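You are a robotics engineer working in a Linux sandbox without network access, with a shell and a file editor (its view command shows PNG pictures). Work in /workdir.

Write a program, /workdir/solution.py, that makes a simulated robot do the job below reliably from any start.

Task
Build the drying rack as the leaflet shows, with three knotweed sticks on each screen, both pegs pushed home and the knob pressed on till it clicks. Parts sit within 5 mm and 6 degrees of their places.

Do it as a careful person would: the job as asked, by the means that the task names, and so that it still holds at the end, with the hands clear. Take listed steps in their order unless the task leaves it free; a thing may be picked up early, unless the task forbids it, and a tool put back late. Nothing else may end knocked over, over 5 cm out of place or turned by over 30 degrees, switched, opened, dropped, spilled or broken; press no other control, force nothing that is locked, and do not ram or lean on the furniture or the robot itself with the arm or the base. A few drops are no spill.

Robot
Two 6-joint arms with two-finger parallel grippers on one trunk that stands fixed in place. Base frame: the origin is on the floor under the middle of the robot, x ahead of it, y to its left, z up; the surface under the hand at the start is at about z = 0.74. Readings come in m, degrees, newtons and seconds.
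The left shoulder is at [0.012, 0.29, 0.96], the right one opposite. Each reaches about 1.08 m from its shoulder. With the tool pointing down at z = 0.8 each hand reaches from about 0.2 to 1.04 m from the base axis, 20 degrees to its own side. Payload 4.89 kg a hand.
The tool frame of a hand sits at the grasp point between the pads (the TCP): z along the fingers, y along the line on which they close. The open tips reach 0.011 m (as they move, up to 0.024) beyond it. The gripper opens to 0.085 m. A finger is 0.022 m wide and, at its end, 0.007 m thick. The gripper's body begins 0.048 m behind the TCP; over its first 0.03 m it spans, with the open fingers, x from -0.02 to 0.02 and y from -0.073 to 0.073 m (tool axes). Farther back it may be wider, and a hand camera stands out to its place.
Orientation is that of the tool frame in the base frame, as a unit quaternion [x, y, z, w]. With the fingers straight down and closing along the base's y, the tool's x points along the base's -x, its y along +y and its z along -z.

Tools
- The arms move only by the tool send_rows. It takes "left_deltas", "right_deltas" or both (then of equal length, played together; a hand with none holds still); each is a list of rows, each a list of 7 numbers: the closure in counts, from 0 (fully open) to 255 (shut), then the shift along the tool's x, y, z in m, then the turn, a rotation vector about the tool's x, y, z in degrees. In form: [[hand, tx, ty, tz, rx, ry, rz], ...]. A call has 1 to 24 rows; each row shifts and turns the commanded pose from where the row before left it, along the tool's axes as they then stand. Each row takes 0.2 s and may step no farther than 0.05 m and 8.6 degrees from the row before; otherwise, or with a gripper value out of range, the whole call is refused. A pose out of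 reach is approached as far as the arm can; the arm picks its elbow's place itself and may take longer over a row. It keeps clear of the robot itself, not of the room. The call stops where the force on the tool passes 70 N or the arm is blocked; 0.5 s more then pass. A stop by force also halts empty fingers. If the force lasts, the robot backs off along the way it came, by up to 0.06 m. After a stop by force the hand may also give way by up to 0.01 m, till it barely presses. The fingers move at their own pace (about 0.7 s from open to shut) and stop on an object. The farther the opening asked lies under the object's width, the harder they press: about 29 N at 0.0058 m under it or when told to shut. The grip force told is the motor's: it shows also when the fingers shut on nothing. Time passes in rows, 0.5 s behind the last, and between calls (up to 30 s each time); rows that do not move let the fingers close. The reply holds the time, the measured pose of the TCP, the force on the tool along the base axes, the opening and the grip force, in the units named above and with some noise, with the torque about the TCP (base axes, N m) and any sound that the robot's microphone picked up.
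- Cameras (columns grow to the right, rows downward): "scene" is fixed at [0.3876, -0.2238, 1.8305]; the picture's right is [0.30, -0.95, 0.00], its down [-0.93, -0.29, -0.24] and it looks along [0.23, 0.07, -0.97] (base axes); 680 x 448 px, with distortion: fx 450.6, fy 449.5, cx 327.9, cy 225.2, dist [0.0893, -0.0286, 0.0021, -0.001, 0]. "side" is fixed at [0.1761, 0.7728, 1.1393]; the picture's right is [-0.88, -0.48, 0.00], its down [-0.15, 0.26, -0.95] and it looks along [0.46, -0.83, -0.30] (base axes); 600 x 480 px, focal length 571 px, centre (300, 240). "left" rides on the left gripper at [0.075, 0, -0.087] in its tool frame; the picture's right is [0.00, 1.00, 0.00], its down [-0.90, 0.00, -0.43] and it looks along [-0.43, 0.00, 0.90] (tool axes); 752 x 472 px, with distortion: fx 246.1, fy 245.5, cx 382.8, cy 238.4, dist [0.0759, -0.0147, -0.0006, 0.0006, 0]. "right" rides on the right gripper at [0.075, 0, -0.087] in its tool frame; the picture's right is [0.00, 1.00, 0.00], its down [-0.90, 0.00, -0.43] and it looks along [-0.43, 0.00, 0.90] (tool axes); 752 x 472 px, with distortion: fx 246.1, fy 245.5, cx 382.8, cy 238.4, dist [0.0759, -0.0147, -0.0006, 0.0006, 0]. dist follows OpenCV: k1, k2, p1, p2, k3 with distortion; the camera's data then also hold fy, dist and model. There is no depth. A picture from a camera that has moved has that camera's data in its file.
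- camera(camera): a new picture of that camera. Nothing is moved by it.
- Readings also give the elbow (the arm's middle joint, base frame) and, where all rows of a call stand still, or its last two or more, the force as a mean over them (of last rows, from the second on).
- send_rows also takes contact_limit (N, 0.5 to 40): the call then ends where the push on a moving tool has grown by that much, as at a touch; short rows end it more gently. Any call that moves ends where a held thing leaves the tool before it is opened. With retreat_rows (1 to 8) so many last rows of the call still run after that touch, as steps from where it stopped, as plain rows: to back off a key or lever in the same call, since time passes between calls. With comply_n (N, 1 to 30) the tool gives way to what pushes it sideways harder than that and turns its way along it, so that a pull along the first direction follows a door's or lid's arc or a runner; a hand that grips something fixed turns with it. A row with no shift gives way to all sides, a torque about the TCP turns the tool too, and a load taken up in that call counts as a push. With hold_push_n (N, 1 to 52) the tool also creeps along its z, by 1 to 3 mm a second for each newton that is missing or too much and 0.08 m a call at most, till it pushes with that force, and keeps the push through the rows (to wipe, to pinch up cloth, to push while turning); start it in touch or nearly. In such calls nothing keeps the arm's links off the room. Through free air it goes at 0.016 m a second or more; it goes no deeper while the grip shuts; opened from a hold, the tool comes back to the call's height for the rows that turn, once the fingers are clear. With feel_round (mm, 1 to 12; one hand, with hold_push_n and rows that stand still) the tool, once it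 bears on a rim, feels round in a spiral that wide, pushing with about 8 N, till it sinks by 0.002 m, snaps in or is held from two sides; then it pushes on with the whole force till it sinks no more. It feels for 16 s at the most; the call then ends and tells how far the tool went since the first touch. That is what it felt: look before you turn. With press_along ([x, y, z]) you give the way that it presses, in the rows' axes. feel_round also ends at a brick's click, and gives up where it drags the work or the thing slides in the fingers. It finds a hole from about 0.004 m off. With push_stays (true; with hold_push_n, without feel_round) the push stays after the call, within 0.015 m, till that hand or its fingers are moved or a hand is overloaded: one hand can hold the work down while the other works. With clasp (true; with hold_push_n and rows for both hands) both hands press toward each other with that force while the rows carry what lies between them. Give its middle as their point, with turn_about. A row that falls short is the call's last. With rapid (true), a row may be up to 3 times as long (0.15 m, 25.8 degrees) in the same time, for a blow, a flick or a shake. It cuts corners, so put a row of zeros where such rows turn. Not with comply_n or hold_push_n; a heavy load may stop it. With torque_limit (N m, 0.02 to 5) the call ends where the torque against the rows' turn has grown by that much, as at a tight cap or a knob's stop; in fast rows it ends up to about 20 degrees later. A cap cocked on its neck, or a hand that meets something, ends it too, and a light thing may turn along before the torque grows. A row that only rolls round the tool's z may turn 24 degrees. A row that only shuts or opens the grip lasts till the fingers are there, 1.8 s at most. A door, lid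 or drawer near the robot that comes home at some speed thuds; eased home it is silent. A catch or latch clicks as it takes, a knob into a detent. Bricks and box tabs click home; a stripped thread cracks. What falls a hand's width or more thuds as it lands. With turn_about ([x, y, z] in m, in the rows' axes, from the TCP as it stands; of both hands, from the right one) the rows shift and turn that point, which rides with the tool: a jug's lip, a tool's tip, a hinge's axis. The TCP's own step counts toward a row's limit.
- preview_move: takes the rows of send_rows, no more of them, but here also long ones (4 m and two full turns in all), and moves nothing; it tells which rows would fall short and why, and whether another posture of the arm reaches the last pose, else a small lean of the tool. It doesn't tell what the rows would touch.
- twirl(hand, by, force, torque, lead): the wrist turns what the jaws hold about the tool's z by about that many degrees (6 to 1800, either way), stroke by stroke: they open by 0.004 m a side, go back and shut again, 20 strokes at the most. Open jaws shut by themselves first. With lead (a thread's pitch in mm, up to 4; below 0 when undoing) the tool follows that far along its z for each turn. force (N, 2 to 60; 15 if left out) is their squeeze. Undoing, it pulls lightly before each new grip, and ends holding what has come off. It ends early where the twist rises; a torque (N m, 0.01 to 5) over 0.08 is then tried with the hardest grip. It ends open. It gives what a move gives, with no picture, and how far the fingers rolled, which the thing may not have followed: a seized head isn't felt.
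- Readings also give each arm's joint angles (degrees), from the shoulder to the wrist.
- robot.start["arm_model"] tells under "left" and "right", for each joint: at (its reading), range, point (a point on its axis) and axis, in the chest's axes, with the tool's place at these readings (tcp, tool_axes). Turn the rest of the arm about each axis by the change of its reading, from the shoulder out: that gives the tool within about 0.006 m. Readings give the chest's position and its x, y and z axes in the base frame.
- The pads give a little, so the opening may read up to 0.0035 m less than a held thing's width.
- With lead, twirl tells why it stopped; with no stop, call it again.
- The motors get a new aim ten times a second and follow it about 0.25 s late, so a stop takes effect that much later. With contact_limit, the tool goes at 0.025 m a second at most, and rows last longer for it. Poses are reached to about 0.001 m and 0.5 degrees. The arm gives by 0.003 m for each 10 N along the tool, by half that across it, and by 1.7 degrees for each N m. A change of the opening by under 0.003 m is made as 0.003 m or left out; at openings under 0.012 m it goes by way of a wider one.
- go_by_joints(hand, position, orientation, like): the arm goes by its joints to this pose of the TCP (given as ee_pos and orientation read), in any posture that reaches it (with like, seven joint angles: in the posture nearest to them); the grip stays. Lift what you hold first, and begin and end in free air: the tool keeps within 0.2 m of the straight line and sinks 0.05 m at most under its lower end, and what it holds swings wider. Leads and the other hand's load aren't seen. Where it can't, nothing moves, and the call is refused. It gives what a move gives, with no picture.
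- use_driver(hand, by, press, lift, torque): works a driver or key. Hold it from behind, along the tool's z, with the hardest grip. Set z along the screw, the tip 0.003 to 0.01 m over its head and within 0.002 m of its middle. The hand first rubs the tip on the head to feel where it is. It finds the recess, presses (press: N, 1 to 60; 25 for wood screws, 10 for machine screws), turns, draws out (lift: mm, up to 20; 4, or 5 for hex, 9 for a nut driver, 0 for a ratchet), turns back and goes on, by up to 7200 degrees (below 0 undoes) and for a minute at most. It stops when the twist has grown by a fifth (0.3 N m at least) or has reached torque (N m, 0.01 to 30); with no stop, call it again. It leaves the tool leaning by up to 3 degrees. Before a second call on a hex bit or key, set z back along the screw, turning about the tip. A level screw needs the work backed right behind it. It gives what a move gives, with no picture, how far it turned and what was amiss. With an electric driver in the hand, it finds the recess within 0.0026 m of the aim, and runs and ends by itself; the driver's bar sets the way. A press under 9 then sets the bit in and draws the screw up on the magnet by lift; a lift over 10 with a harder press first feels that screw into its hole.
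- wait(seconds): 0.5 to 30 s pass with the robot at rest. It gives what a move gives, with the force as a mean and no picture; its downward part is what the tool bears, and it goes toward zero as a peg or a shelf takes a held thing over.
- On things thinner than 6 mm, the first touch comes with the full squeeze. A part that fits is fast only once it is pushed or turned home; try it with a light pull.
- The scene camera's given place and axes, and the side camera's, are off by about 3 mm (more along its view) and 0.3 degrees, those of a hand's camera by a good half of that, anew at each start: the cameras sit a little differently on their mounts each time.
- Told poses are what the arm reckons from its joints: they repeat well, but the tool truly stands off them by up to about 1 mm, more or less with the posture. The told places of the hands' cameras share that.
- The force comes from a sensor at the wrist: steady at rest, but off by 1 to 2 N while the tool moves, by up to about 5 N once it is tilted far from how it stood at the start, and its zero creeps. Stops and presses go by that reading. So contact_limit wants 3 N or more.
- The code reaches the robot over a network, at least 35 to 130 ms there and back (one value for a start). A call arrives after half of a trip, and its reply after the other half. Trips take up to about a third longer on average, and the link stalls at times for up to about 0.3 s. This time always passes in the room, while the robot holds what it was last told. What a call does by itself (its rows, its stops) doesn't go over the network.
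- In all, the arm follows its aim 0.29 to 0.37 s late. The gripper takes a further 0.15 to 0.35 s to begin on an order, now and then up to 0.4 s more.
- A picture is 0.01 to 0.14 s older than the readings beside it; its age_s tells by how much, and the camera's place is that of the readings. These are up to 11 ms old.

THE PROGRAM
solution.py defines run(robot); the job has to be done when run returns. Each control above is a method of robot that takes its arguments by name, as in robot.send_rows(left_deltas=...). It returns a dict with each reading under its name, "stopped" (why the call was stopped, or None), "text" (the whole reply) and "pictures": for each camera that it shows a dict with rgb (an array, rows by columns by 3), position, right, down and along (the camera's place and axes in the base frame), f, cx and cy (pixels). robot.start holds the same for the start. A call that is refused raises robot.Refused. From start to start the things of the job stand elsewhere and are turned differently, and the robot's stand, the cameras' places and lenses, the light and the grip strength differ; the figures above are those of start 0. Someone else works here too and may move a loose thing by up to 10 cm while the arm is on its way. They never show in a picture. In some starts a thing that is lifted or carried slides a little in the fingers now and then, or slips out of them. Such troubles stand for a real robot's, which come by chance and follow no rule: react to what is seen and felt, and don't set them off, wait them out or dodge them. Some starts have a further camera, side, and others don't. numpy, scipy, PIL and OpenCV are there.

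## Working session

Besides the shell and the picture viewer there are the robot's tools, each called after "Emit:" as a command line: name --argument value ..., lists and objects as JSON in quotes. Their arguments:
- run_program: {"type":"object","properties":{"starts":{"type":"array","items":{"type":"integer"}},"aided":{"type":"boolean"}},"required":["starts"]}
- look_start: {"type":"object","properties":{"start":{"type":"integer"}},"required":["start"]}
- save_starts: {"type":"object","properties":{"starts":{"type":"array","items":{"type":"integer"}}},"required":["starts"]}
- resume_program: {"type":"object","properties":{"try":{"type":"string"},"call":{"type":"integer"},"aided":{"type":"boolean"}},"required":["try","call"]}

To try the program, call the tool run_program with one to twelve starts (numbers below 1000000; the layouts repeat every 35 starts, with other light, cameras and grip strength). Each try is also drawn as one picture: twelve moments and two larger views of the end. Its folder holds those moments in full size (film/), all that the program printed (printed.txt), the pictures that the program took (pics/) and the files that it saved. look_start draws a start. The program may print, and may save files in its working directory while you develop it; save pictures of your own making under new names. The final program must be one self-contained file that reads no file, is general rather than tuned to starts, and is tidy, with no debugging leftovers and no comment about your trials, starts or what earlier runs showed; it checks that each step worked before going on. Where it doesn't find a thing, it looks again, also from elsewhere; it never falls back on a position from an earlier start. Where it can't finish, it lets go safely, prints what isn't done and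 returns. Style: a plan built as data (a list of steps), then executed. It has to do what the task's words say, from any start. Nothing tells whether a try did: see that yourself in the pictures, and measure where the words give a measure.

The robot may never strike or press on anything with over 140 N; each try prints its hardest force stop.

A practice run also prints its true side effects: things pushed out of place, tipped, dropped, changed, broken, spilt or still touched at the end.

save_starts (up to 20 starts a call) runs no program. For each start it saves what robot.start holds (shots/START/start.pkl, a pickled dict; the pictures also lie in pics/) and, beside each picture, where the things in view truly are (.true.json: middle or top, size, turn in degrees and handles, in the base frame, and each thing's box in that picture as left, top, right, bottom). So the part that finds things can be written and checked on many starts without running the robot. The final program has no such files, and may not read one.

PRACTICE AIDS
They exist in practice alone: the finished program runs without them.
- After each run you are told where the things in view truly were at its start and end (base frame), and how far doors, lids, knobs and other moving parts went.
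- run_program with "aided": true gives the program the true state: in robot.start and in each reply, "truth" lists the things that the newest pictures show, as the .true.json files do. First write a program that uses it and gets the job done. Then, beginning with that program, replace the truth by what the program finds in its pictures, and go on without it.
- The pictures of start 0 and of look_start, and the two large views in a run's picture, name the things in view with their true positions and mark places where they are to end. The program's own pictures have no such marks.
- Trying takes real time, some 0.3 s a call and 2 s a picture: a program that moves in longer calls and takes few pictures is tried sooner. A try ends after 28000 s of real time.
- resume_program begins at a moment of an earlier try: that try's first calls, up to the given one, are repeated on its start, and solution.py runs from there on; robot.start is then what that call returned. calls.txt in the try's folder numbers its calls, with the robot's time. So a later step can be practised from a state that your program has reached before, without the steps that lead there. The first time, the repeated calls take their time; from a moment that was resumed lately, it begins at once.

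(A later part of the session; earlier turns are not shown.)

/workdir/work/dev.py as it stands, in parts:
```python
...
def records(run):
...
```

```bash
cd /workdir; cat src/g_world.py src/e_arm.py
```

```text
# ---------------------------------------------------------------------------
# What is known of the table, and where the arms may go in it
# ---------------------------------------------------------------------------

ROOM_WANTED = (1.4, 0.3, -1.0)
NO_ROOM = -2.5


@dataclass(eq=False)
class Thing:
    """A thing on the table. Once it is part of the rack it has the name and the place of its step.

    done:    the actions that it has been through
    tried:   the ways in which it has been taken from where it lies
    misfit:  whether it has been found not to sit in its place
    strayed: whether it has been lost from sight, so that it may lie in any way
    """
    kind: Kind
    T: np.ndarray
    name: str = ""
    place: np.ndarray | None = None
    done: set = field(default_factory=set)
    tried: list = field(default_factory=list)
    misfit: bool = False
    strayed: bool = False

    @property
    def placed(self):
        return self.kind.shape, self.T

    @property
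    def middle(self):
        return apply(self.T, self.kind.shape.middle)

    @property
    def rise(self):
        """How many millimetres its lowest point is above the mats."""
        return (apply(self.T, self.kind.shape.skeleton)[:, 2].min() - MAT_Z) / MM

    @property
    def raised(self):
        """Whether it lies in the rack or on top of another thing."""
        return self.rise > 4

    @property
    def toppled(self):
        return self.kind is side_kind and self.T[2, 2] < 0.9

    @property
    def overturned(self):
        return self.kind in (screen_kind, rail_kind) and self.T[2, 2] < 0

    def near(self, T):
        return np.linalg.norm(apply(T, self.kind.shape.middle) - self.middle) < 0.01

    def fills(self, T):
        """Whether it takes up much the same space as it would at pose T."""
        shape = self.kind.shape
        return shape.distances(apply(inv(T) @ self.T, shape.skeleton)).min(1).max() < 6 * MM

    def seen_at(self, T):
        """What is known of a thing no longer holds once it has been moved."""
        if not self.near(T):
            self.tried, self.done, self.misfit = [], set(), False
        self.T = T

    def come_loose(self):
        self.name, self.done, self.misfit, self.strayed = "", set(), True, True


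def level(T):
    """The base's pose, standing flat on the table."""
    return pose((*T[:2, 3], TABLE_Z - BASE.low[2])) @ turn(Z, heading(T[:, 0]))


def facing(T):
    """The pose of an empty base, with the long side that is nearer the robot as its front."""
    return level(T if T[:2, 1] @ (1, -0.6) > 0 else T @ HALF_TURN)


class World:
    def __init__(self):
        self.things = []
        self.fixtures = [(TABLE, pose((0, 0, TABLE_Z)))]

    def placed(self, *without):
        return [thing.placed for thing in self.things if thing not in without] + self.fixtures

    def loose(self, kind):
        return [thing for thing in self.things if thing.kind is kind and not thing.name]

    def built(self):
        return {thing.name: thing for thing in self.things if thing.name}

    def count(self, kind):
        return sum(thing.kind is kind for thing in self.things)

    def tall(self, *without):
        return [thing.placed for thing in self.things if thing not in without
                and (thing.kind in (side_kind, leaflet_kind) or thing.name not in ("", "base"))]

    def holders(self):
        return [T for shape, T in self.fixtures if shape is SIDE_HOLDER]

    def ledges(self):
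        """Where a dropped part may have come to rest above the table: the rise in millimetres, and the area."""
        tops = {side_kind: SIDE_HEIGHT, screen_kind: 6, rail_kind: 12}
        rises = {28 + thing.place[2, 3] / MM + tops[thing.kind] for thing in self.built().values() if thing.kind in tops}
        return [(14, WORK_AREA), (28, WORK_AREA), *((rise, around(self.built()["base"].middle, 0.16)) for rise in rises)]

    def add(self, thing):
        """A side that stands up has its holder under it, and one of the mats bears the cleats for the sticks."""
        kind, T = thing.kind, thing.T
        if kind is side_kind and not thing.toppled and len(self.holders()) < 2 and not any(map(thing.near, self.holders())):
            self.fixtures.append((SIDE_HOLDER, T))
        if kind is mat_kinds[1]:
            self.fixtures.append((CLEATS, T))
        if kind is base_kind:
            thing.name, thing.place, thing.T = "base", np.eye(4), facing(T)
        self.things.append(thing)

    def move_rack(self, T):
        self.built()["base"].seen_at(T)
        for thing in self.built().values():
            thing.T = T @ thing.place

    def in_rack(self, thing):
        middle = apply(inv(self.built()["base"].T), thing.middle)
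        return middle[2] > 0 and np.abs(middle[:2]).max() < 0.13

    def spread(self):
        """The frame amid the two mats and the half sizes of the area that they span: there the table is sure to be."""
        mats = [thing for thing in self.things if thing.kind in mat_kinds]
        if len(mats) < 2:
            return pose((*self.built()["base"].middle[:2], MAT_Z)), np.array([0.145, 0.2])
        return pose((*(mats[0].middle + mats[1].middle)[:2] / 2, MAT_Z), mats[0].T[:3, :3]), np.array([0.145, 0.42])

    def keeps_over_table(self, points):
        """Whether a way comes no nearer the table's front and ends than it must."""
        frame, size = self.spread()
        x, y, _ = apply(inv(frame), np.array(points)).T
        beyond = np.maximum(-x - size[0], np.abs(y) - size[1])
        return beyond.max() < max(-0.05, beyond[0], beyond[-1]) + 0.015

    def foreseen(self, steps):
        """The world as it will be after the steps, with no part lying about."""
        later = copy.copy(self)
        later.things = [thing for thing in self.things if thing.kind not in HANDLING]
        for step in (step for step in steps if step.action == "fit"):
            later.things.append(Thing(step.kind, later.target(step), step.name, step.place))
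        return later

    def target(self, step):
        """Where a step's part is to end, as its hosts stand now; without hosts its place is in the robot's frame."""
        hosts = [self.built()[name] for name in step.hosts]
        poses = [host.T @ inv(host.place) @ step.place for host in hosts] or [step.place]
        return between(poses[0], poses[-1], 0.5)


def clearance(shapes, T, obstacles, enough):
    return min((gap(shape, T, other, U, enough) for shape in shapes for other, U in obstacles), default=enough)


def arm_clearance(arm, q, obstacles):
    bones = arm.chain.bones(q)
    least = 1.0
    for shape, T in obstacles:
        if apply(T, shape.middle)[2] + shape.radius > bones[:, 2].min() - 0.08:
            least = min(least, shape.distances(apply(inv(T), bones)).min() - 0.05)
    return least


def room(arm, poses, opening, obstacles):
    """How freely the hand passes through the poses, in millimetres.

    Bulkier links need more room than the tips, and a joint near its end counts as a millimetre for each degree.
    """
    tips, body = hand_shapes(round(opening))
    least = (max(ROOM_WANTED) + 0.1) * MM
    for T in poses:
        q = arm.chain.solve(T)
        if q is None or least < NO_ROOM * MM:
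            return -np.inf
        least = min(least, clearance([tips], T, obstacles, least), clearance([body], T, obstacles, least + 3 * MM) - 3 * MM,
                    arm_clearance(arm, q, obstacles) - 3 * MM, (arm.chain.slack(q) - 4.5) * MM)
    return least / MM


def detours(start, goal):
    """Lists of poses to go by: none, then ever higher ones, then ones nearer the robot."""
    yield []
    top = max(start[2, 3], goal[2, 3])
    rng = np.random.default_rng(0)
    tries = [(rise, np.zeros(3)) for rise in (0, 0.03, 0.06, 0.1, 0.15, 0.2)]
    tries += [(rng.uniform(0, 0.2), rng.uniform((-0.25, -0.15, 0), (0.02, 0.15, 0.15))) for _ in range(60)]
    for rise, aside in tries:
        up, over = (pose((0, 0, top + rise - T[2, 3])) @ T for T in (start, goal))
        if not aside.any():
            yield from ([up], [over], [up, over])
        else:
            yield [up, pose(aside) @ between(up, over, 0.5), over]
            yield [pose(aside) @ start, pose(aside) @ goal]


def routes(arm, goal, obstacles):
    """Lists of poses that take the hand and its load to the goal through free air, by way of the joints."""
    bodies = [(shape, np.eye(4)) for shape in arm.shapes] + ([(arm.load.kind.shape, arm.in_hand)] if arm.load else [])

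    def free(q, enough):
        T = arm.chain.forward(q)[0]
        return min(arm_clearance(arm, q, obstacles) + 0.01,
                   *(clearance([shape], T @ inside, obstacles, enough) for shape, inside in bodies))

    first, last = arm.chain.solve(arm.T), arm.chain.solve(goal)
    if last is None:
        raise Setback("a pose is out of reach")
    first = arm.joints if first is None else first
    ends = [(T[:3, 3], free(q, 0.025) - MM) for T, q in ((arm.T, first), (goal, last))]
    for margin, pace in ((0.025, 2), (0.012, 2), (0.0045, 1)):
        for stops in detours(arm.T, goal):
            corners = [first, *map(arm.chain.solve, stops), last]
            if any(q is None for q in corners):
                continue
            path = []
            for a, b in zip(corners, corners[1:]):
                distance, angle = apart(arm.chain.forward(a)[0], arm.chain.forward(b)[0])
                count = int(max(distance / 20, angle / 3.5, np.degrees(np.abs(b - a).max()) / 3.5)) + 1
                path += list(np.linspace(a, b, 2 * (count // 2) + 3)[1:])
            poses = [arm.chain.forward(q)[0] for q in path]
            needs = [min(margin, *(spare + 0.15 * np.linalg.norm(T[:3, 3] - end) for end, spare in ends)) for T in poses]
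            order = sorted(range(len(path)), key=lambda k: k % 4)
            if all(free(path[k], needs[k] + MM) >= needs[k] for k in order):
                yield [*poses[pace - 1:-1:pace], goal]


# ---------------------------------------------------------------------------
# An arm: kinematics, moves, grip and camera
# ---------------------------------------------------------------------------

WRIST_RANGE = (14, 166)


class Setback(Exception):
    """An attempt went wrong in a way that a new attempt may put right."""


class Chain:
    """The joints of one arm, from the robot's own model of it. Angles here are in radians."""

    def __init__(self, start, name, tool):
        model = start["arm_model"][name]
        chest = pose(start["chest position"], np.array(start["chest axes"]).T)
        self.used = [k for k, axis in enumerate(model["axis"]) if np.any(axis)]
        self.points = apply(chest, np.array(model["point"])[self.used])
        self.axes = unit(np.array(model["axis"])[self.used] @ chest[:3, :3].T)
        self.home = np.radians(model["at"])[self.used]
        self.limits = np.array(model["range"])[self.used]
        self.limits[4] = WRIST_RANGE
        self.tool = tool

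    def forward(self, q):
        """The tool's pose, and a point and the direction of each joint's axis."""
        T, points, axes = np.eye(4), [], []
        for point, axis, angle in zip(self.points, self.axes, q - self.home):
            points.append(apply(T, point))
            axes.append(T[:3, :3] @ axis)
            R = cv2.Rodrigues(axis * angle)[0]
            T = T @ pose(point - R @ point, R)
        return T @ self.tool, np.array(points), np.array(axes)

    def solve(self, goal):
        """Joint angles for a tool pose in the arm's usual posture; None if there are none."""
        q = self.home.copy()
        swing = heading(goal[:3, 3] - self.points[0]) - heading(self.tool[:3, 3] - self.points[0])
        q[0] += np.radians(swing) * self.axes[0, 2]
        T, _, axes = self.forward(q)
        q[-1] += rotvec(goal @ inv(T)) @ axes[-1]
        for _ in range(15):
            T, points, axes = self.forward(q)
            error = np.r_[goal[:3, 3] - T[:3, 3], rotvec(goal @ inv(T))]
            if np.abs(error).max() < 1e-4:
                q[-1] = (q[-1] + np.pi) % (2 * np.pi) - np.pi
                return q if self.slack(q) > 1.5 else None
            J = np.vstack([np.cross(axes, T[:3, 3] - points).T, axes.T])
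            step = np.linalg.solve(J.T @ J + 1e-5 * np.eye(6), J.T @ error)
            q += step * min(1, 0.5 / np.abs(step).max())
        return None

    def slack(self, q):
        """The degrees that are left to the nearest end of a joint's range."""
        return ((self.limits - np.degrees(q)[:, None]) * [-1, 1]).min()

    def bones(self, q):
        """Centres of balls, 0.05 m in radius, that cover the forearm and the wrist."""
        T, points, axes = self.forward(q)
        wrist = points[-1] - 0.1 * T[:3, 2]
        corners = [points[2], points[3], points[4], wrist, (wrist + points[-1]) / 2]
        return np.vstack([np.linspace(a, b, int(np.linalg.norm(b - a) / 0.03) + 2) for a, b in zip(corners, corners[1:])])


EFFORT = np.array([0.04, 0.02, 0.02, 0.01, 0.01, 0.03])
HOVER = 50


class Arm:
    """One arm with its hand.

    aim:      the pose that it is taken to be told; the readings scatter about it and keep it true
    load:     the thing that it holds, at the pose `in_hand` and with the opening `held_at`
    way_back: the poses by which a load leaves its work; an empty hand backs off by `depth` millimetres
    """

    def __init__(self, robot, name):
        self.robot, self.name = robot, name
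        self.reply = robot.start
        self.chain = Chain(robot.start, name, self.T)
        self.aim = self.T
        self.asked = FULL_OPENING
        self.mount = None
        self.load, self.in_hand, self.held_at = None, np.eye(4), 0.0
        self.way_back, self.depth = [], 0
        self.clicks = 0

    def reading(self, what):
        return np.array(self.reply[f"{self.name}_{what}"], float)

    @property
    def T(self):
        return pose(self.reading("ee_pos"), Rotation.from_quat(self.reading("orientation")).as_matrix())

    @property
    def joints(self):
        return np.radians(self.reading("joint angles"))[self.chain.used]

    @property
    def opening(self):
        return float(self.reading("grip_width")) / MM

    @property
    def shapes(self):
        return hand_shapes(round(self.opening))

    def holds(self):
        return self.load is not None and self.opening > self.held_at - 3

    def effort(self, *postures):
        """Roughly the seconds that it takes to go through the postures."""
        return sum(np.degrees(np.abs(b - a)) @ EFFORT for a, b in zip((self.joints, *postures), postures))

    def rows(self, twists):
        closure = int(round(np.clip(255 * (1 - self.asked / FULL_OPENING), 0, 255)))
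        return {f"{self.name}_deltas": [[closure, *map(float, t[:3]), *map(float, np.degrees(t[3:]))] for t in twists]}

    def can_follow(self, poses):
        """Asks the robot, which also knows its own body, whether the poses are within reach."""
        stops = [self.aim, *poses[::-1 - len(poses) // 24][::-1]]
        reply = self.robot.preview_move(**self.rows(map(twist_between, stops, stops[1:])))
        note("  preview", reply["text"][:300]) if "short" in reply["text"] or not DEV.setdefault("pv", 0) else None; DEV["pv"] = 1  # dev
        return "short by" not in reply["text"]

    def send(self, twists, **options):
        """Sends rows; tells why they were cut short, or None."""
        goal = reduce(nudged, twists, self.aim)
        self.reply = self.robot.send_rows(**self.rows(twists), **options)
        log_move(self, twists, options, goal)  # dev
        distance, angle = apart(goal, self.T)
        self.aim = between(goal, self.T, 0.35 if distance < 1.5 and angle < 0.7 else 1)
        self.clicks += any(sound in self.reply["text"] for sound in ("click", "snap"))
        if self.load and not self.holds():
            raise Setback(f"the {self.load.kind.name} has slipped out of the fingers")
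        return self.reply["stopped"] or ("out of reach" if "out of reach" in self.reply["text"] else None)

    def move(self, *poses, stride=40, **options):
        """Straight moves through the poses."""
        stops = swept(self.aim, *poses, stride=stride)[1:]
        for first in range(0, len(stops), 24):
            chunk = [self.aim, *stops[first:first + 24]]
            stopped = self.send(list(map(twist_between, chunk, chunk[1:])), **options)
            if stopped:
                return stopped
        return None

    def advance(self, goal):
        """Brings the empty fingers to a pose along their own direction, the last of the way gently."""
        self.depth = HOVER
        self.move(goal @ shift(z=-25))
        self.move(goal, contact_limit=6)
        if apart(self.T, goal)[0] > 2:
            raise Setback("the fingers met something on their way")

    def grip(self, opening):
        if opening != self.asked:
            self.asked = opening
            self.send([np.zeros(6)])

    def look(self):
        """A new picture from this hand, placed by the tool's pose and the camera's true mount."""
        view = View(self.robot.camera(camera=self.name)["pictures"][self.name])
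        log_view(self, view)  # dev
        view.T = self.T @ (CAMERA_MOUNT if self.mount is None else self.mount)
        view.blockers = [(shape, self.T) for shape in self.shapes]
        return view
```

```bash
cd /workdir; cat work/lg.sh; cat work/mine.py; cat work/v2.py; python work/mine.py 032 | cut -c1-220
```

```text
#!/bin/bash
# compact log: lg.sh RUN [pattern]
grep -E "${2:-STEP|choice|seated|INSEAT|check|STOP|TEXT|SETBACK|END|Error|Traceback}" /workdir/runs/$1/log.txt | cut -c1-${3:-170}
import sys,glob,re,collections,numpy as np
C=collections.Counter(); 
for f in sorted(sum((glob.glob(f'/workdir/runs/{r}_start*/log.txt') for r in sys.argv[1:]),[])):
    run=f.split('/')[-2]; step=''; ev=[]
    for l in open(f):
        m=re.match(r'\[(\d+)\] (.*)',l)
        if not m: continue
        c,t=m[1],m[2]
        if t.startswith('STEP'): step=re.sub(r' cpu.*','',t[5:]).replace('fit the ','').replace(' of the','').replace(' screen','S')
        if t.startswith('SETBACK'): ev.append(f'{c}:SB[{t[8:].replace("fit the ","")[:75]}]')
        elif t.startswith('UNSAFE'): ev.append(f'{c}:{t[:60]}')
        elif t.startswith('DROP '): ev.append(f'{c}:{t[:70]}')
        elif ' mv ' in t:
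            F=np.array(eval(re.search(r' F (\[.*?\])',t)[1]))
            if 'STOP' in t and 'knob' not in step: ev.append(f'{c}:stop({step})')
            elif np.linalg.norm(F)>7 and 'press' not in step: ev.append(f'{c}:F{np.linalg.norm(F):.0f}({step})')
        elif t.startswith('check') and ('False' in t): ev.append(f'{c}:checkF({step})')
    print(run,' '.join(ev))
exec(open('/workdir/work/dev.py').read())
# v2.py RUN:call[r]:x0,y0,x1,y1 ...
ims=[]
for a in sys.argv[1:]:
    run,c,*bx=a.split(':'); A=records(run); bx=eval(bx[0]) if bx else (140,0,612,472); sc=480/(bx[2]-bx[0])
    raw=c.endswith('r'); r=A[int(c.rstrip('r'))]; v=rview(r); w=rworld(r)
    im=overlay(v,[] if raw else [t.placed for t in w.things if not t.kind.shape.plain],bx,sc); cv2.putText(im,a[4:],(3,20),0,0.6,(0,0,255),2); ims.append(cv2.resize(im,(480,480)))
tiles(ims,min(3,len(ims)))
032_start400 90:stop(second side) 184:SB[back stick of the bottom screen no free way was found]
032_start401 61:stop(second side) 166:DROP fit the middle screen travel 0.15 [702.0, 141.0, 968.0] thud 167:SB[middle screen the screen has slipped out of the fingers]
032_start402 66:stop(first side) 350:DROP fit the rail lift 0.32 [710.0, -465.0, 792.0]  351:SB[rail the rail has slipped out of the fingers]
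032_start403 42:stop(first side) 228:DROP fit the top screen lift 0.35 [504.0, 42.0, 797.0]  229:SB[top screen the screen has slipped out of the fingers]
032_start404 42:stop(first side) 305:SB[top screen the fingers have no room at the screen] 525:SB[knob the knob has slipped out of the fingers]
032_start405 101:stop(front stick bottomS) 305:DROP fit the rail travel 0.73 [672.0, -263.0, 1001.0] thud 306:SB[rail the rail has slipped out of the fingers] 339:SB[rail the fingers have no room at the rail]
032_start406 61:stop(second side) 65:stop(second side) 83:DROP fit the bottom screen travel 0.98 [727.0, 47.0, 826.0] thud 84:SB[bottom screen the screen has slipped out of the fingers] 482:SB[knob the knob does not go i
032_start407 37:DROP fit the first side travel 0.98 [728.0, -104.0, 998.0]  38:SB[first side the side has slipped out of the fingers] 71:SB[first side no side can be taken and set in] 104:SB[first side no side can be tak
032_start408 176:stop(front stick bottomS) 219:checkF(back stick bottomS) 224:checkF(back stick bottomS) 224:SB[back stick of the bottom screen the stick is not in its place] 329:stop(back stick bottomS) 333:stop(back st
032_start409 42:stop(first side) 105:stop(front stick bottomS) 319:DROP fit the rail travel 0.11 [667.0, -467.0, 926.0]  320:SB[rail the rail has slipped out of the fingers]
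032_start410 86:DROP fit the second side near 0.87 [668.0, -94.0, 974.0]  87:SB[second side the side has slipped out of the fingers]
032_start411 60:DROP fit the second side travel 1.0 [585.0, -308.0, 999.0]  61:SB[second side the side has slipped out of the fingers] 110:SB[second side the rack is not where it was]
```

```bash
cd /workdir; awk -F'[][]' '$2>=160 && $2<=362' runs/032_start408/log.txt | cut -c1-200 | head -230 | awk 'NR<=130'
```

```text
[160]   mv r 1  t 297.9 [581.9, -98.2, 856.4] err [0.4, 0.0, -0.2] 0.13 F [0.5, -1.0, 0.7] w 20.0 M [0.18, 0.12, 0.05] 
[162]   mv r 24  t 303.8 [677.8, -320.3, 862.4] err [0.5, 0.1, 0.5] 0.3 F [-0.3, -0.2, 0.2] w 20.0 M [0.06, -0.05, -0.01] 
[163]   mv r 1  t 304.7 [673.2, -320.1, 828.0] err [1.2, 0.0, 0.3] 0.3 F [0.1, 0.1, -0.6] w 20.0 M [0.0, -0.01, -0.02] 
[164]   pic r told-tool [-0.1, 0.46, 0.54] 0.1
[164] refit stick e0.71 c0.94 n122 at [672.0, -305.1, 757.6] h89.9 d[-0.1, 0.1, 0.3] r[-0.5, -0.0, 0.5]
[164] refit stick e0.72 c0.94 n122 at [672.0, -305.2, 757.8] h89.9 d[-0.1, -0.0, 0.6] r[-0.7, -0.0, 0.5]
[164] refit stick e0.71 c0.94 n122 at [672.0, -305.0, 757.5] h-90.1 d[-0.1, 0.1, 0.2] r[0.0, -0.9, -179.5]
[164] located e0.71 c0.94 n122 at [672.0, -305.1, 757.6] h89.9 d[-0.1, 0.1, 0.3] r[-0.5, -0.0, 0.5]
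[164] settled e0.00 c0.00 n0 at [672.0, -304.7, 756.8] h89.9 d[-0.0, 0.3, -0.8] r[0.5, 0.0, -0.0]
[165]   mv r 1  t 306.2 [672.7, -319.7, 801.9] err [0.7, 0.0, -0.4] 0.51 F [-0.2, -0.2, -0.6] w 20.0 M [0.05, -0.03, -0.01] 
[166]   mv r 1 {'contact_limit': 6} t 307.9 [672.4, -319.6, 778.0] err [0.4, 0.1, 0.7] 0.31 F [-0.2, -0.1, 0.2] w 20.0 M [0.02, -0.03, -0.01] 
[167]   mv r 1  t 309.2 [672.4, -319.7, 778.0] err [0.3, -0.0, 0.5] 0.2 F [-0.4, -0.2, 0.2] w 15.7 M [0.05, -0.05, 0.0] 
[168]   mv r 2  t 310.4 [671.9, -319.7, 827.8] err [-0.5, -0.0, -0.2] 0.0 F [-0.2, -0.3, -0.8] w 15.7 M [0.06, -0.03, -0.03] 
[169]   pic r told-tool [0.29, 0.34, 1.21] 0.09
[169] refit stick e0.57 c0.77 n98 at [672.0, -305.0, 807.1] h-90.7 d[0.0, -0.3, -0.2] r[-0.7, 0.0, -0.3]
[169] refit stick e0.56 c0.77 n98 at [672.0, -305.2, 807.5] h-90.7 d[0.0, -0.5, 0.1] r[-0.9, 0.0, -0.3]
[169] refit stick e0.57 c0.77 n98 at [672.0, -305.3, 807.7] h-90.7 d[0.0, -0.7, 0.4] r[-1.1, 0.0, -0.3]
[169] load [ 0.3  0.  -0.2 -0.  -0.7 -0.3] 0.57
[171]   mv r 15  t 314.6 [656.6, -112.5, 964.3] err [-0.8, 0.1, -0.4] 0.41 F [-0.2, -0.1, -0.1] w 15.7 M [0.03, -0.04, -0.02] 
[172]   pic r told-tool [0.83, 0.35, 0.7] 0.14
[172] refit stick e0.56 c0.77 n98 at [656.4, -97.7, 943.7] h-89.1 d[-0.0, -0.0, -0.0] r[-0.2, -0.0, 0.0]
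[172] refit stick e0.57 c0.77 n98 at [656.4, -98.0, 944.1] h-89.1 d[0.0, -0.3, 0.4] r[-0.6, -0.0, 0.0]
[172] refit stick e0.57 c0.76 n98 at [656.4, -98.2, 944.4] h-89.1 d[0.0, -0.5, 0.7] r[-0.7, -0.0, 0.0]
[172] load [ 0.  -0.  -0.   0.  -0.2  0. ] 0.56
[172] rack e0.61 c0.00 n326 at [686.7, -97.3, 771.9] h-89.5 d[-0.8, 0.5, -0.1] r[0.0, 0.1, -0.1]
[172] refit bottom screen e0.55 c0.53 n558 at [686.7, -96.4, 787.3] h-89.1 d[-0.6, 0.9, 0.2] r[0.0, -0.1, 0.3]
[173]   mv r 3 {'contact_limit': 6} t 320.6 [655.7, -112.3, 845.0] err [-0.2, -0.4, -0.2] 0.13 F [-0.1, -0.2, -0.2] w 15.2 M [0.05, -0.01, 0.0] 
[174]   pic r told-tool [0.78, 0.26, 0.62] 0.16
[174] refit stick e0.00 c0.00 n0 at [655.5, -97.4, 824.5] h-89.1 d[0.0, 0.0, 0.0] r[-0.0, 0.0, 0.0]
[174] refit stick e0.00 c0.00 n0 at [655.5, -97.4, 824.5] h-89.1 d[0.0, 0.0, 0.0] r[-0.0, 0.0, 0.0]
[174] refit stick e0.00 c0.00 n0 at [655.5, -97.4, 824.5] h-89.1 d[0.0, 0.0, 0.0] r[-0.0, 0.0, 0.0]
[174] rack e0.64 c0.00 n164 at [687.2, -97.3, 772.1] h-89.8 d[0.6, 0.1, 0.1] r[-0.1, 0.1, -0.3]
[174] refit bottom screen e0.00 c0.34 n0 at [687.8, -97.3, 787.1] h-89.8 d[0.0, 0.0, 0.0] r[0.0, 0.0, 0.0]
[175]   mv r 1 {'contact_limit': 6} t 321.9 [656.8, -112.3, 845.1] err [-0.1, 0.0, -0.0] 0.26 F [0.2, -0.1, -0.2] w 15.2 M [0.03, 0.01, -0.01] 
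[176]   mv r 8 {'contact_limit': 6} t 324.4 [657.0, -112.2, 826.7] err [0.1, 0.1, 1.6] 0.26 F [-0.4, 0.1, -0.1] w 15.2 M [0.02, -0.04, -0.02] STOP stopped in row 8 (right hand): the force on the tool 
[176] seated [-0.1 -0.1 -1.6 -0.1  3.  -3.4]
[177]   mv r 1  t 325.8 [656.9, -112.3, 826.8] err [-0.1, -0.1, 0.1] 0.0 F [-0.8, 0.0, -0.3] w 19.5 M [0.03, -0.04, 0.0] 
[178]   mv r 3  t 327.1 [657.0, -113.4, 946.5] err [0.1, 0.3, -0.2] 0.2 F [0.1, 0.0, -0.8] w 19.5 M [0.01, -0.01, -0.03] 
[179]   pic r told-tool [0.07, 0.08, 1.13] 0.08
[179] rack e0.58 c0.00 n413 at [687.2, -97.3, 771.6] h-89.6 d[0.0, -0.1, -0.4] r[-0.1, 0.1, 0.2]
[179] refit bottom screen e0.52 c0.48 n561 at [687.4, -96.5, 787.2] h-89.3 d[-0.4, 0.9, 0.1] r[0.0, -0.0, 0.3]
[179] refit stick e0.58 c0.61 n66 at [653.1, -97.6, 799.0] h-89.1 d[-0.3, -0.7, -0.1] r[-0.2, 0.0, 0.2]
[179] refit stick e0.58 c0.61 n66 at [653.1, -97.7, 799.5] h-89.1 d[-0.3, -0.8, 0.3] r[-0.9, 0.1, 0.2]
[179] check fit the front stick of the bottom screen True [ 0.7 -0.3 -0.1 -0.  -0.2  0.2]
[179] STEP fit the middle stick of the bottom screen cpu 78 real 632
[179] choice right wanted 1.4 rank 0 0 0 spin 2 opening 30 seat 7
[180]   mv r 1  t 331.8 [656.9, -113.6, 946.7] err [-0.0, -0.0, 0.1] 0.11 F [-0.1, 0.2, -0.5] w 29.6 M [-0.01, -0.03, -0.01] 
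[182]   mv r 24  t 342.1 [750.2, -247.4, 949.8] err [-0.4, -0.4, -0.2] 0.13 F [-0.5, 0.3, -0.1] w 29.6 M [-0.03, -0.08, -0.02] 
[183]   mv r 11  t 345.0 [789.6, -187.5, 817.4] err [-0.2, 0.1, -0.2] 0.2 F [0.0, 0.2, -0.4] w 29.6 M [-0.02, -0.01, -0.01] 
[184]   pic r told-tool [0.32, 0.27, 0.49] 0.18
[184] refit stick e0.73 c0.90 n121 at [781.4, -202.2, 747.4] h90.9 d[1.3, 0.6, -0.5] r[0.8, 0.1, 0.1]
[184] refit stick e0.73 c0.90 n121 at [781.5, -201.9, 747.9] h90.8 d[1.3, 0.9, 0.1] r[1.1, 0.1, 0.1]
[184] refit stick e0.73 c0.90 n121 at [781.5, -202.1, 747.6] h-89.1 d[1.3, 0.7, -0.3] r[-0.1, 1.2, -179.9]
[184] located e0.73 c0.90 n121 at [781.4, -202.2, 747.4] h90.9 d[1.3, 0.6, -0.5] r[0.8, 0.1, 0.1]
[184] settled e0.00 c0.00 n0 at [781.5, -202.2, 747.7] h90.9 d[0.0, 0.0, 0.3] r[-0.5, -0.1, 0.0]
[185]   mv r 1  t 346.5 [787.2, -187.2, 792.8] err [-0.3, -0.0, 0.0] 0.33 F [-0.1, 0.2, -0.2] w 29.6 M [-0.02, -0.04, -0.01] 
[186]   mv r 1 {'contact_limit': 6} t 348.2 [783.9, -187.4, 768.0] err [-0.2, -0.2, -0.0] 0.33 F [0.0, 0.2, -0.4] w 29.6 M [-0.01, -0.01, -0.01] 
[187]   mv r 1  t 350.4 [783.9, -187.3, 768.1] err [-0.1, -0.0, 0.1] 0.13 F [-0.2, 0.1, -0.3] w 15.2 M [0.0, -0.03, -0.01] 
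[188]   mv r 2  t 351.5 [783.9, -187.2, 817.8] err [0.0, 0.1, -0.3] 0.11 F [0.0, 0.3, -0.9] w 15.2 M [-0.02, 0.0, -0.01] 
[189]   pic r told-tool [0.56, -0.01, 0.99] 0.15
[189] refit stick e0.77 c0.65 n93 at [781.1, -202.0, 797.2] h90.8 d[-0.1, 0.1, -0.3] r[-0.4, 0.0, 0.1]
[189] refit stick e0.77 c0.65 n93 at [781.1, -202.3, 796.7] h90.8 d[-0.1, -0.2, -0.8] r[-0.7, -0.0, 0.1]
[189] refit stick e0.77 c0.65 n93 at [781.0, -202.7, 796.1] h90.9 d[-0.2, -0.5, -1.4] r[-1.1, -0.0, 0.2]
[189] load [ 0.1  0.  -0.3  0.   0.4  0. ] 0.77
[191]   mv r 24  t 360.9 [689.7, -123.7, 1010.2] err [0.0, -0.8, 0.3] 0.18 F [-0.3, 0.3, -0.4] w 15.2 M [-0.04, -0.06, 0.02] 
[192]   mv r 4  t 362.4 [691.5, -81.6, 963.1] err [0.0, 0.1, 0.6] 0.17 F [-0.1, 0.2, -0.8] w 15.2 M [-0.02, -0.02, -0.01] 
[193]   pic r told-tool [0.08, 0.23, 0.5] 0.12
[193] refit stick e0.53 c0.55 n93 at [687.4, -96.5, 942.7] h90.6 d[0.1, -0.1, -0.0] r[0.1, -0.0, -0.1]
[193] refit stick e0.53 c0.55 n93 at [687.5, -96.1, 943.4] h90.5 d[0.3, 0.3, 0.6] r[0.7, -0.0, -0.2]
[193] refit stick e0.53 c0.55 n93 at [687.6, -95.9, 943.8] h90.5 d[0.4, 0.6, 1.1] r[0.9, -0.0, -0.2]
[193] load [-0.1 -0.1 -0.  -0.  -0.2 -0. ] 0.53
[193] rack e0.62 c0.00 n346 at [686.8, -97.6, 772.2] h-89.2 d[-0.5, -0.3, 0.2] r[0.1, 0.1, 0.4]
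[193] refit bottom screen e0.55 c0.53 n534 at [687.3, -96.9, 787.2] h-89.3 d[-0.0, 0.8, 0.1] r[-0.0, -0.0, -0.1]
[194]   mv r 4 {'contact_limit': 6} t 368.4 [691.5, -81.6, 842.9] err [0.1, 0.3, 0.3] 0.28 F [-0.3, 0.8, -0.6] w 15.2 M [-0.09, -0.05, 0.02] 
[195]   pic r told-tool [0.46, -0.1, 0.63] 0.07
[195] refit stick e0.00 c0.00 n0 at [687.4, -96.5, 822.5] h90.5 d[0.0, 0.0, 0.0] r[-0.0, -0.0, -0.0]
[195] refit stick e0.00 c0.00 n0 at [687.4, -96.5, 822.5] h90.5 d[0.0, 0.0, 0.0] r[-0.0, -0.0, -0.0]
[195] refit stick e0.00 c0.00 n0 at [687.4, -96.5, 822.5] h90.5 d[0.0, 0.0, 0.0] r[-0.0, -0.0, -0.0]
[195] rack e0.64 c0.00 n162 at [686.4, -97.6, 772.0] h-89.3 d[-0.4, 0.1, 0.0] r[0.2, -0.0, -0.1]
[195] refit bottom screen e0.00 c0.00 n0 at [687.0, -97.6, 787.1] h-89.3 d[0.0, 0.0, 0.0] r[0.0, 0.0, 0.0]
[196]   mv r 1 {'contact_limit': 6} t 369.6 [691.4, -82.6, 842.9] err [0.4, 0.0, 0.4] 0.26 F [0.1, 0.6, -0.4] w 15.2 M [-0.08, -0.01, 0.01] 
[197]   mv r 8 {'contact_limit': 6} t 372.0 [690.3, -82.4, 822.5] err [-0.7, 0.2, 0.0] 0.37 F [-0.2, 0.3, -0.4] w 15.2 M [-0.04, -0.03, 0.0] 
[197] seated [ 0.2 -0.7  0.1  1.4  1.1 -6.2]
[198]   mv r 1  t 373.8 [690.3, -82.4, 822.5] err [-0.5, 0.1, 0.0] 0.24 F [-0.2, 0.2, -0.3] w 19.5 M [-0.03, -0.03, 0.0] 
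[199]   mv r 3  t 375.1 [714.9, -83.7, 939.5] err [-0.5, -1.0, -0.2] 0.0 F [-0.3, 0.4, -0.5] w 19.5 M [-0.04, -0.05, -0.01] 
[200]   pic r told-tool [0.06, 0.59, 1.19] 0.09
[200] rack e0.56 c0.00 n421 at [686.8, -97.9, 771.6] h-89.3 d[0.4, -0.3, -0.4] r[0.1, 0.0, -0.0]
[200] refit bottom screen e0.53 c0.39 n492 at [687.4, -96.8, 787.2] h-89.3 d[0.1, 1.1, 0.1] r[-0.0, 0.0, 0.0]
[200] refit stick e0.56 c0.31 n64 at [687.1, -96.6, 799.2] h-89.2 d[-0.3, 0.2, 0.1] r[0.1, -0.1, 0.0]
[200] refit stick e0.56 c0.31 n64 at [687.2, -96.4, 799.7] h-89.3 d[-0.2, 0.4, 0.5] r[0.3, -0.4, -0.0]
[200] check fit the middle stick of the bottom screen True [-0.2 -0.3  0.1  0.1  0.1  0. ]
[200] STEP fit the back stick of the bottom screen cpu 90 real 717
[200] choice right wanted 1.4 rank 0 0 0 spin 2 opening 24 seat 3
[201]   mv r 1  t 377.6 [714.8, -83.3, 939.4] err [-0.4, -0.3, -0.3] 0.0 F [0.1, 0.2, -0.5] w 23.7 M [-0.01, 0.02, 0.0] 
[203]   mv r 14  t 381.3 [588.9, -290.0, 826.8] err [-0.1, 0.1, -0.1] 0.27 F [0.0, 0.2, -0.4] w 23.7 M [-0.02, -0.02, 0.0] 
[204]   pic r told-tool [0.57, -0.21, 0.78] 0.11
[204] refit stick e0.71 c0.89 n121 at [578.6, -304.5, 756.8] h89.7 d[-0.5, 0.6, -0.4] r[0.9, 0.0, 0.1]
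[204] refit stick e0.71 c0.89 n121 at [578.7, -304.2, 757.3] h89.6 d[-0.4, 0.9, 0.2] r[1.3, 0.1, 0.1]
[204] refit stick e0.71 c0.89 n121 at [578.6, -304.4, 756.9] h-90.3 d[-0.4, 0.7, -0.2] r[-0.1, 1.4, -179.9]
[204] located e0.71 c0.89 n121 at [578.6, -304.5, 756.8] h89.7 d[-0.5, 0.6, -0.4] r[0.9, 0.0, 0.1]
[204] settled e0.00 c0.00 n0 at [578.6, -304.6, 756.7] h89.7 d[-0.0, -0.1, -0.1] r[-0.7, -0.0, 0.1]
[205]   mv r 1  t 382.9 [585.6, -290.3, 801.5] err [0.6, -0.5, -0.3] 0.41 F [0.2, 0.4, -0.1] w 23.7 M [-0.05, 0.0, 0.0] 
[206]   mv r 1 {'contact_limit': 6} t 384.6 [581.7, -289.9, 776.8] err [0.2, -0.2, -0.2] 0.3 F [-0.1, 0.4, -0.2] w 23.7 M [-0.04, -0.05, 0.01] 
[207]   mv r 1  t 386.5 [581.8, -289.9, 776.5] err [0.2, -0.1, -0.4] 0.2 F [-0.1, 0.2, 0.0] w 15.7 M [-0.02, -0.04, 0.0] 
[208]   mv r 2  t 387.6 [581.8, -289.8, 826.5] err [-0.0, 0.1, 0.0] 0.19 F [0.2, 0.3, -0.7] w 15.7 M [-0.03, 0.02, -0.01] 
[209]   pic r told-tool [0.28, 0.32, 0.95] 0.12
[209] refit stick e0.62 c0.56 n99 at [578.8, -305.1, 806.6] h89.4 d[-0.0, -0.4, 0.4] r[-0.0, 0.0, -0.1]
[209] refit stick e0.62 c0.56 n99 at [578.8, -305.1, 806.5] h89.4 d[-0.0, -0.5, 0.4] r[-0.1, 0.0, -0.1]
[209] refit stick e0.62 c0.56 n99 at [578.8, -305.4, 806.1] h89.5 d[-0.1, -0.7, -0.1] r[-0.4, 0.0, -0.0]
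[209] load [-0.4  0.1  0.4  0.  -0.  -0.1] 0.62
[211]   mv r 20  t 393.0 [721.2, -80.5, 962.3] err [-0.2, 0.4, -0.3] 0.23 F [0.1, 0.0, 0.4] w 15.7 M [0.02, 0.0, 0.0] 
[212]   pic r told-tool [0.35, 0.25, 0.92] 0.12
[212] refit stick e0.57 c0.56 n99 at [721.5, -96.0, 942.3] h90.8 d[0.1, 0.0, 0.0] r[0.1, -0.0, -0.1]
[212] refit stick e0.58 c0.56 n99 at [721.5, -95.5, 943.0] h90.8 d[0.1, 0.5, 0.8] r[0.6, 0.0, -0.1]
[212] refit stick e0.58 c0.56 n98 at [721.5, -95.2, 943.5] h90.8 d[0.0, 0.8, 1.3] r[0.9, 0.0, -0.1]
[212] load [ 0.  -0.1  0.  -0.  -0.1 -0.1] 0.57
[212] rack e0.62 c0.00 n358 at [686.7, -97.6, 771.7] h-89.2 d[-0.1, 0.3, -0.3] r[0.1, 0.0, 0.1]
[212] refit bottom screen e0.55 c0.32 n366 at [687.1, -96.7, 787.1] h-89.4 d[-0.2, 0.9, 0.0] r[-0.0, -0.0, -0.2]
[213]   mv r 3 {'contact_limit': 6} t 398.9 [720.2, -80.1, 842.3] err [-0.7, 0.8, -0.3] 0.28 F [0.2, 0.1, 0.1] w 15.7 M [0.0, 0.01, -0.01] 
[214]   pic r told-tool [0.53, -0.04, 0.41] 0.1
[214] refit stick e0.00 c0.00 n0 at [720.4, -95.5, 822.3] h90.8 d[0.0, 0.0, 0.0] r[0.0, -0.0, 0.0]
[214] refit stick e0.00 c0.00 n0 at [720.4, -95.5, 822.3] h90.8 d[0.0, 0.0, 0.0] r[0.0, -0.0, 0.0]
[214] refit stick e0.00 c0.00 n0 at [720.4, -95.5, 822.3] h90.8 d[0.0, 0.0, 0.0] r[0.0, -0.0, 0.0]
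[214] rack e0.58 c0.00 n160 at [686.3, -97.4, 772.0] h-89.2 d[-0.3, 0.3, 0.0] r[0.2, -0.1, 0.1]
[214] refit bottom screen e0.00 c0.00 n0 at [686.9, -97.4, 787.1] h-89.2 d[0.0, 0.0, 0.0] r[0.0, 0.0, -0.0]
[215]   mv r 1 {'contact_limit': 6} t 400.3 [720.4, -81.3, 842.2] err [-0.3, 0.1, -0.4] 0.08 F [0.3, 0.2, 0.1] w 15.7 M [-0.01, 0.02, -0.02] 
[216]   mv r 8 {'contact_limit': 6} t 402.6 [720.4, -81.2, 822.5] err [-0.3, 0.2, -0.1] 0.08 F [0.1, -0.2, 0.0] w 15.7 M [0.05, -0.01, -0.01] 
[216] seated [ 0.2 -0.2  0.1  1.4  0.   0.2]
[217]   mv r 1  t 404.2 [720.4, -81.2, 822.5] err [-0.2, 0.2, -0.1] 0.05 F [0.0, 0.0, 0.2] w 20.3 M [0.01, -0.03, -0.01] 
[218]   mv r 3  t 405.5 [720.9, -81.3, 942.0] err [0.3, -0.3, -0.4] 0.11 F [0.0, -0.1, -0.1] w 20.3 M [0.03, -0.02, -0.02] 
```

```bash
cd /workdir; python work/v2.py 032_start408:219 032_start408:219r 032_start408:224 032_start408:224r 2>&1 | tail -3; python - <<'E'
exec(open('/workdir/work/dev.py').read())
print(list(records('032_start408').keys()))
E
```

```text
[5, 8, 11, 17, 20, 23, 26, 30, 35, 38, 40, 45, 49, 54, 57, 59, 64, 72, 77, 86, 102, 104, 115, 118, 121, 127, 130, 133, 136, 139, 144, 149, 152, 154, 159, 164, 169, 172, 174, 179, 184, 189, 193, 195, 200, 204, 209, 212, 214, 219, 224, 230, 233, 236, 243, 246, 249, 252, 255, 260, 263, 266, 272, 275, 278, 281, 284, 290, 293, 296, 301, 304, 307, 310, 313, 317, 322, 325, 327, 331, 335, 339, 343, 347, 351, 355, 361, 363, 370]
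```

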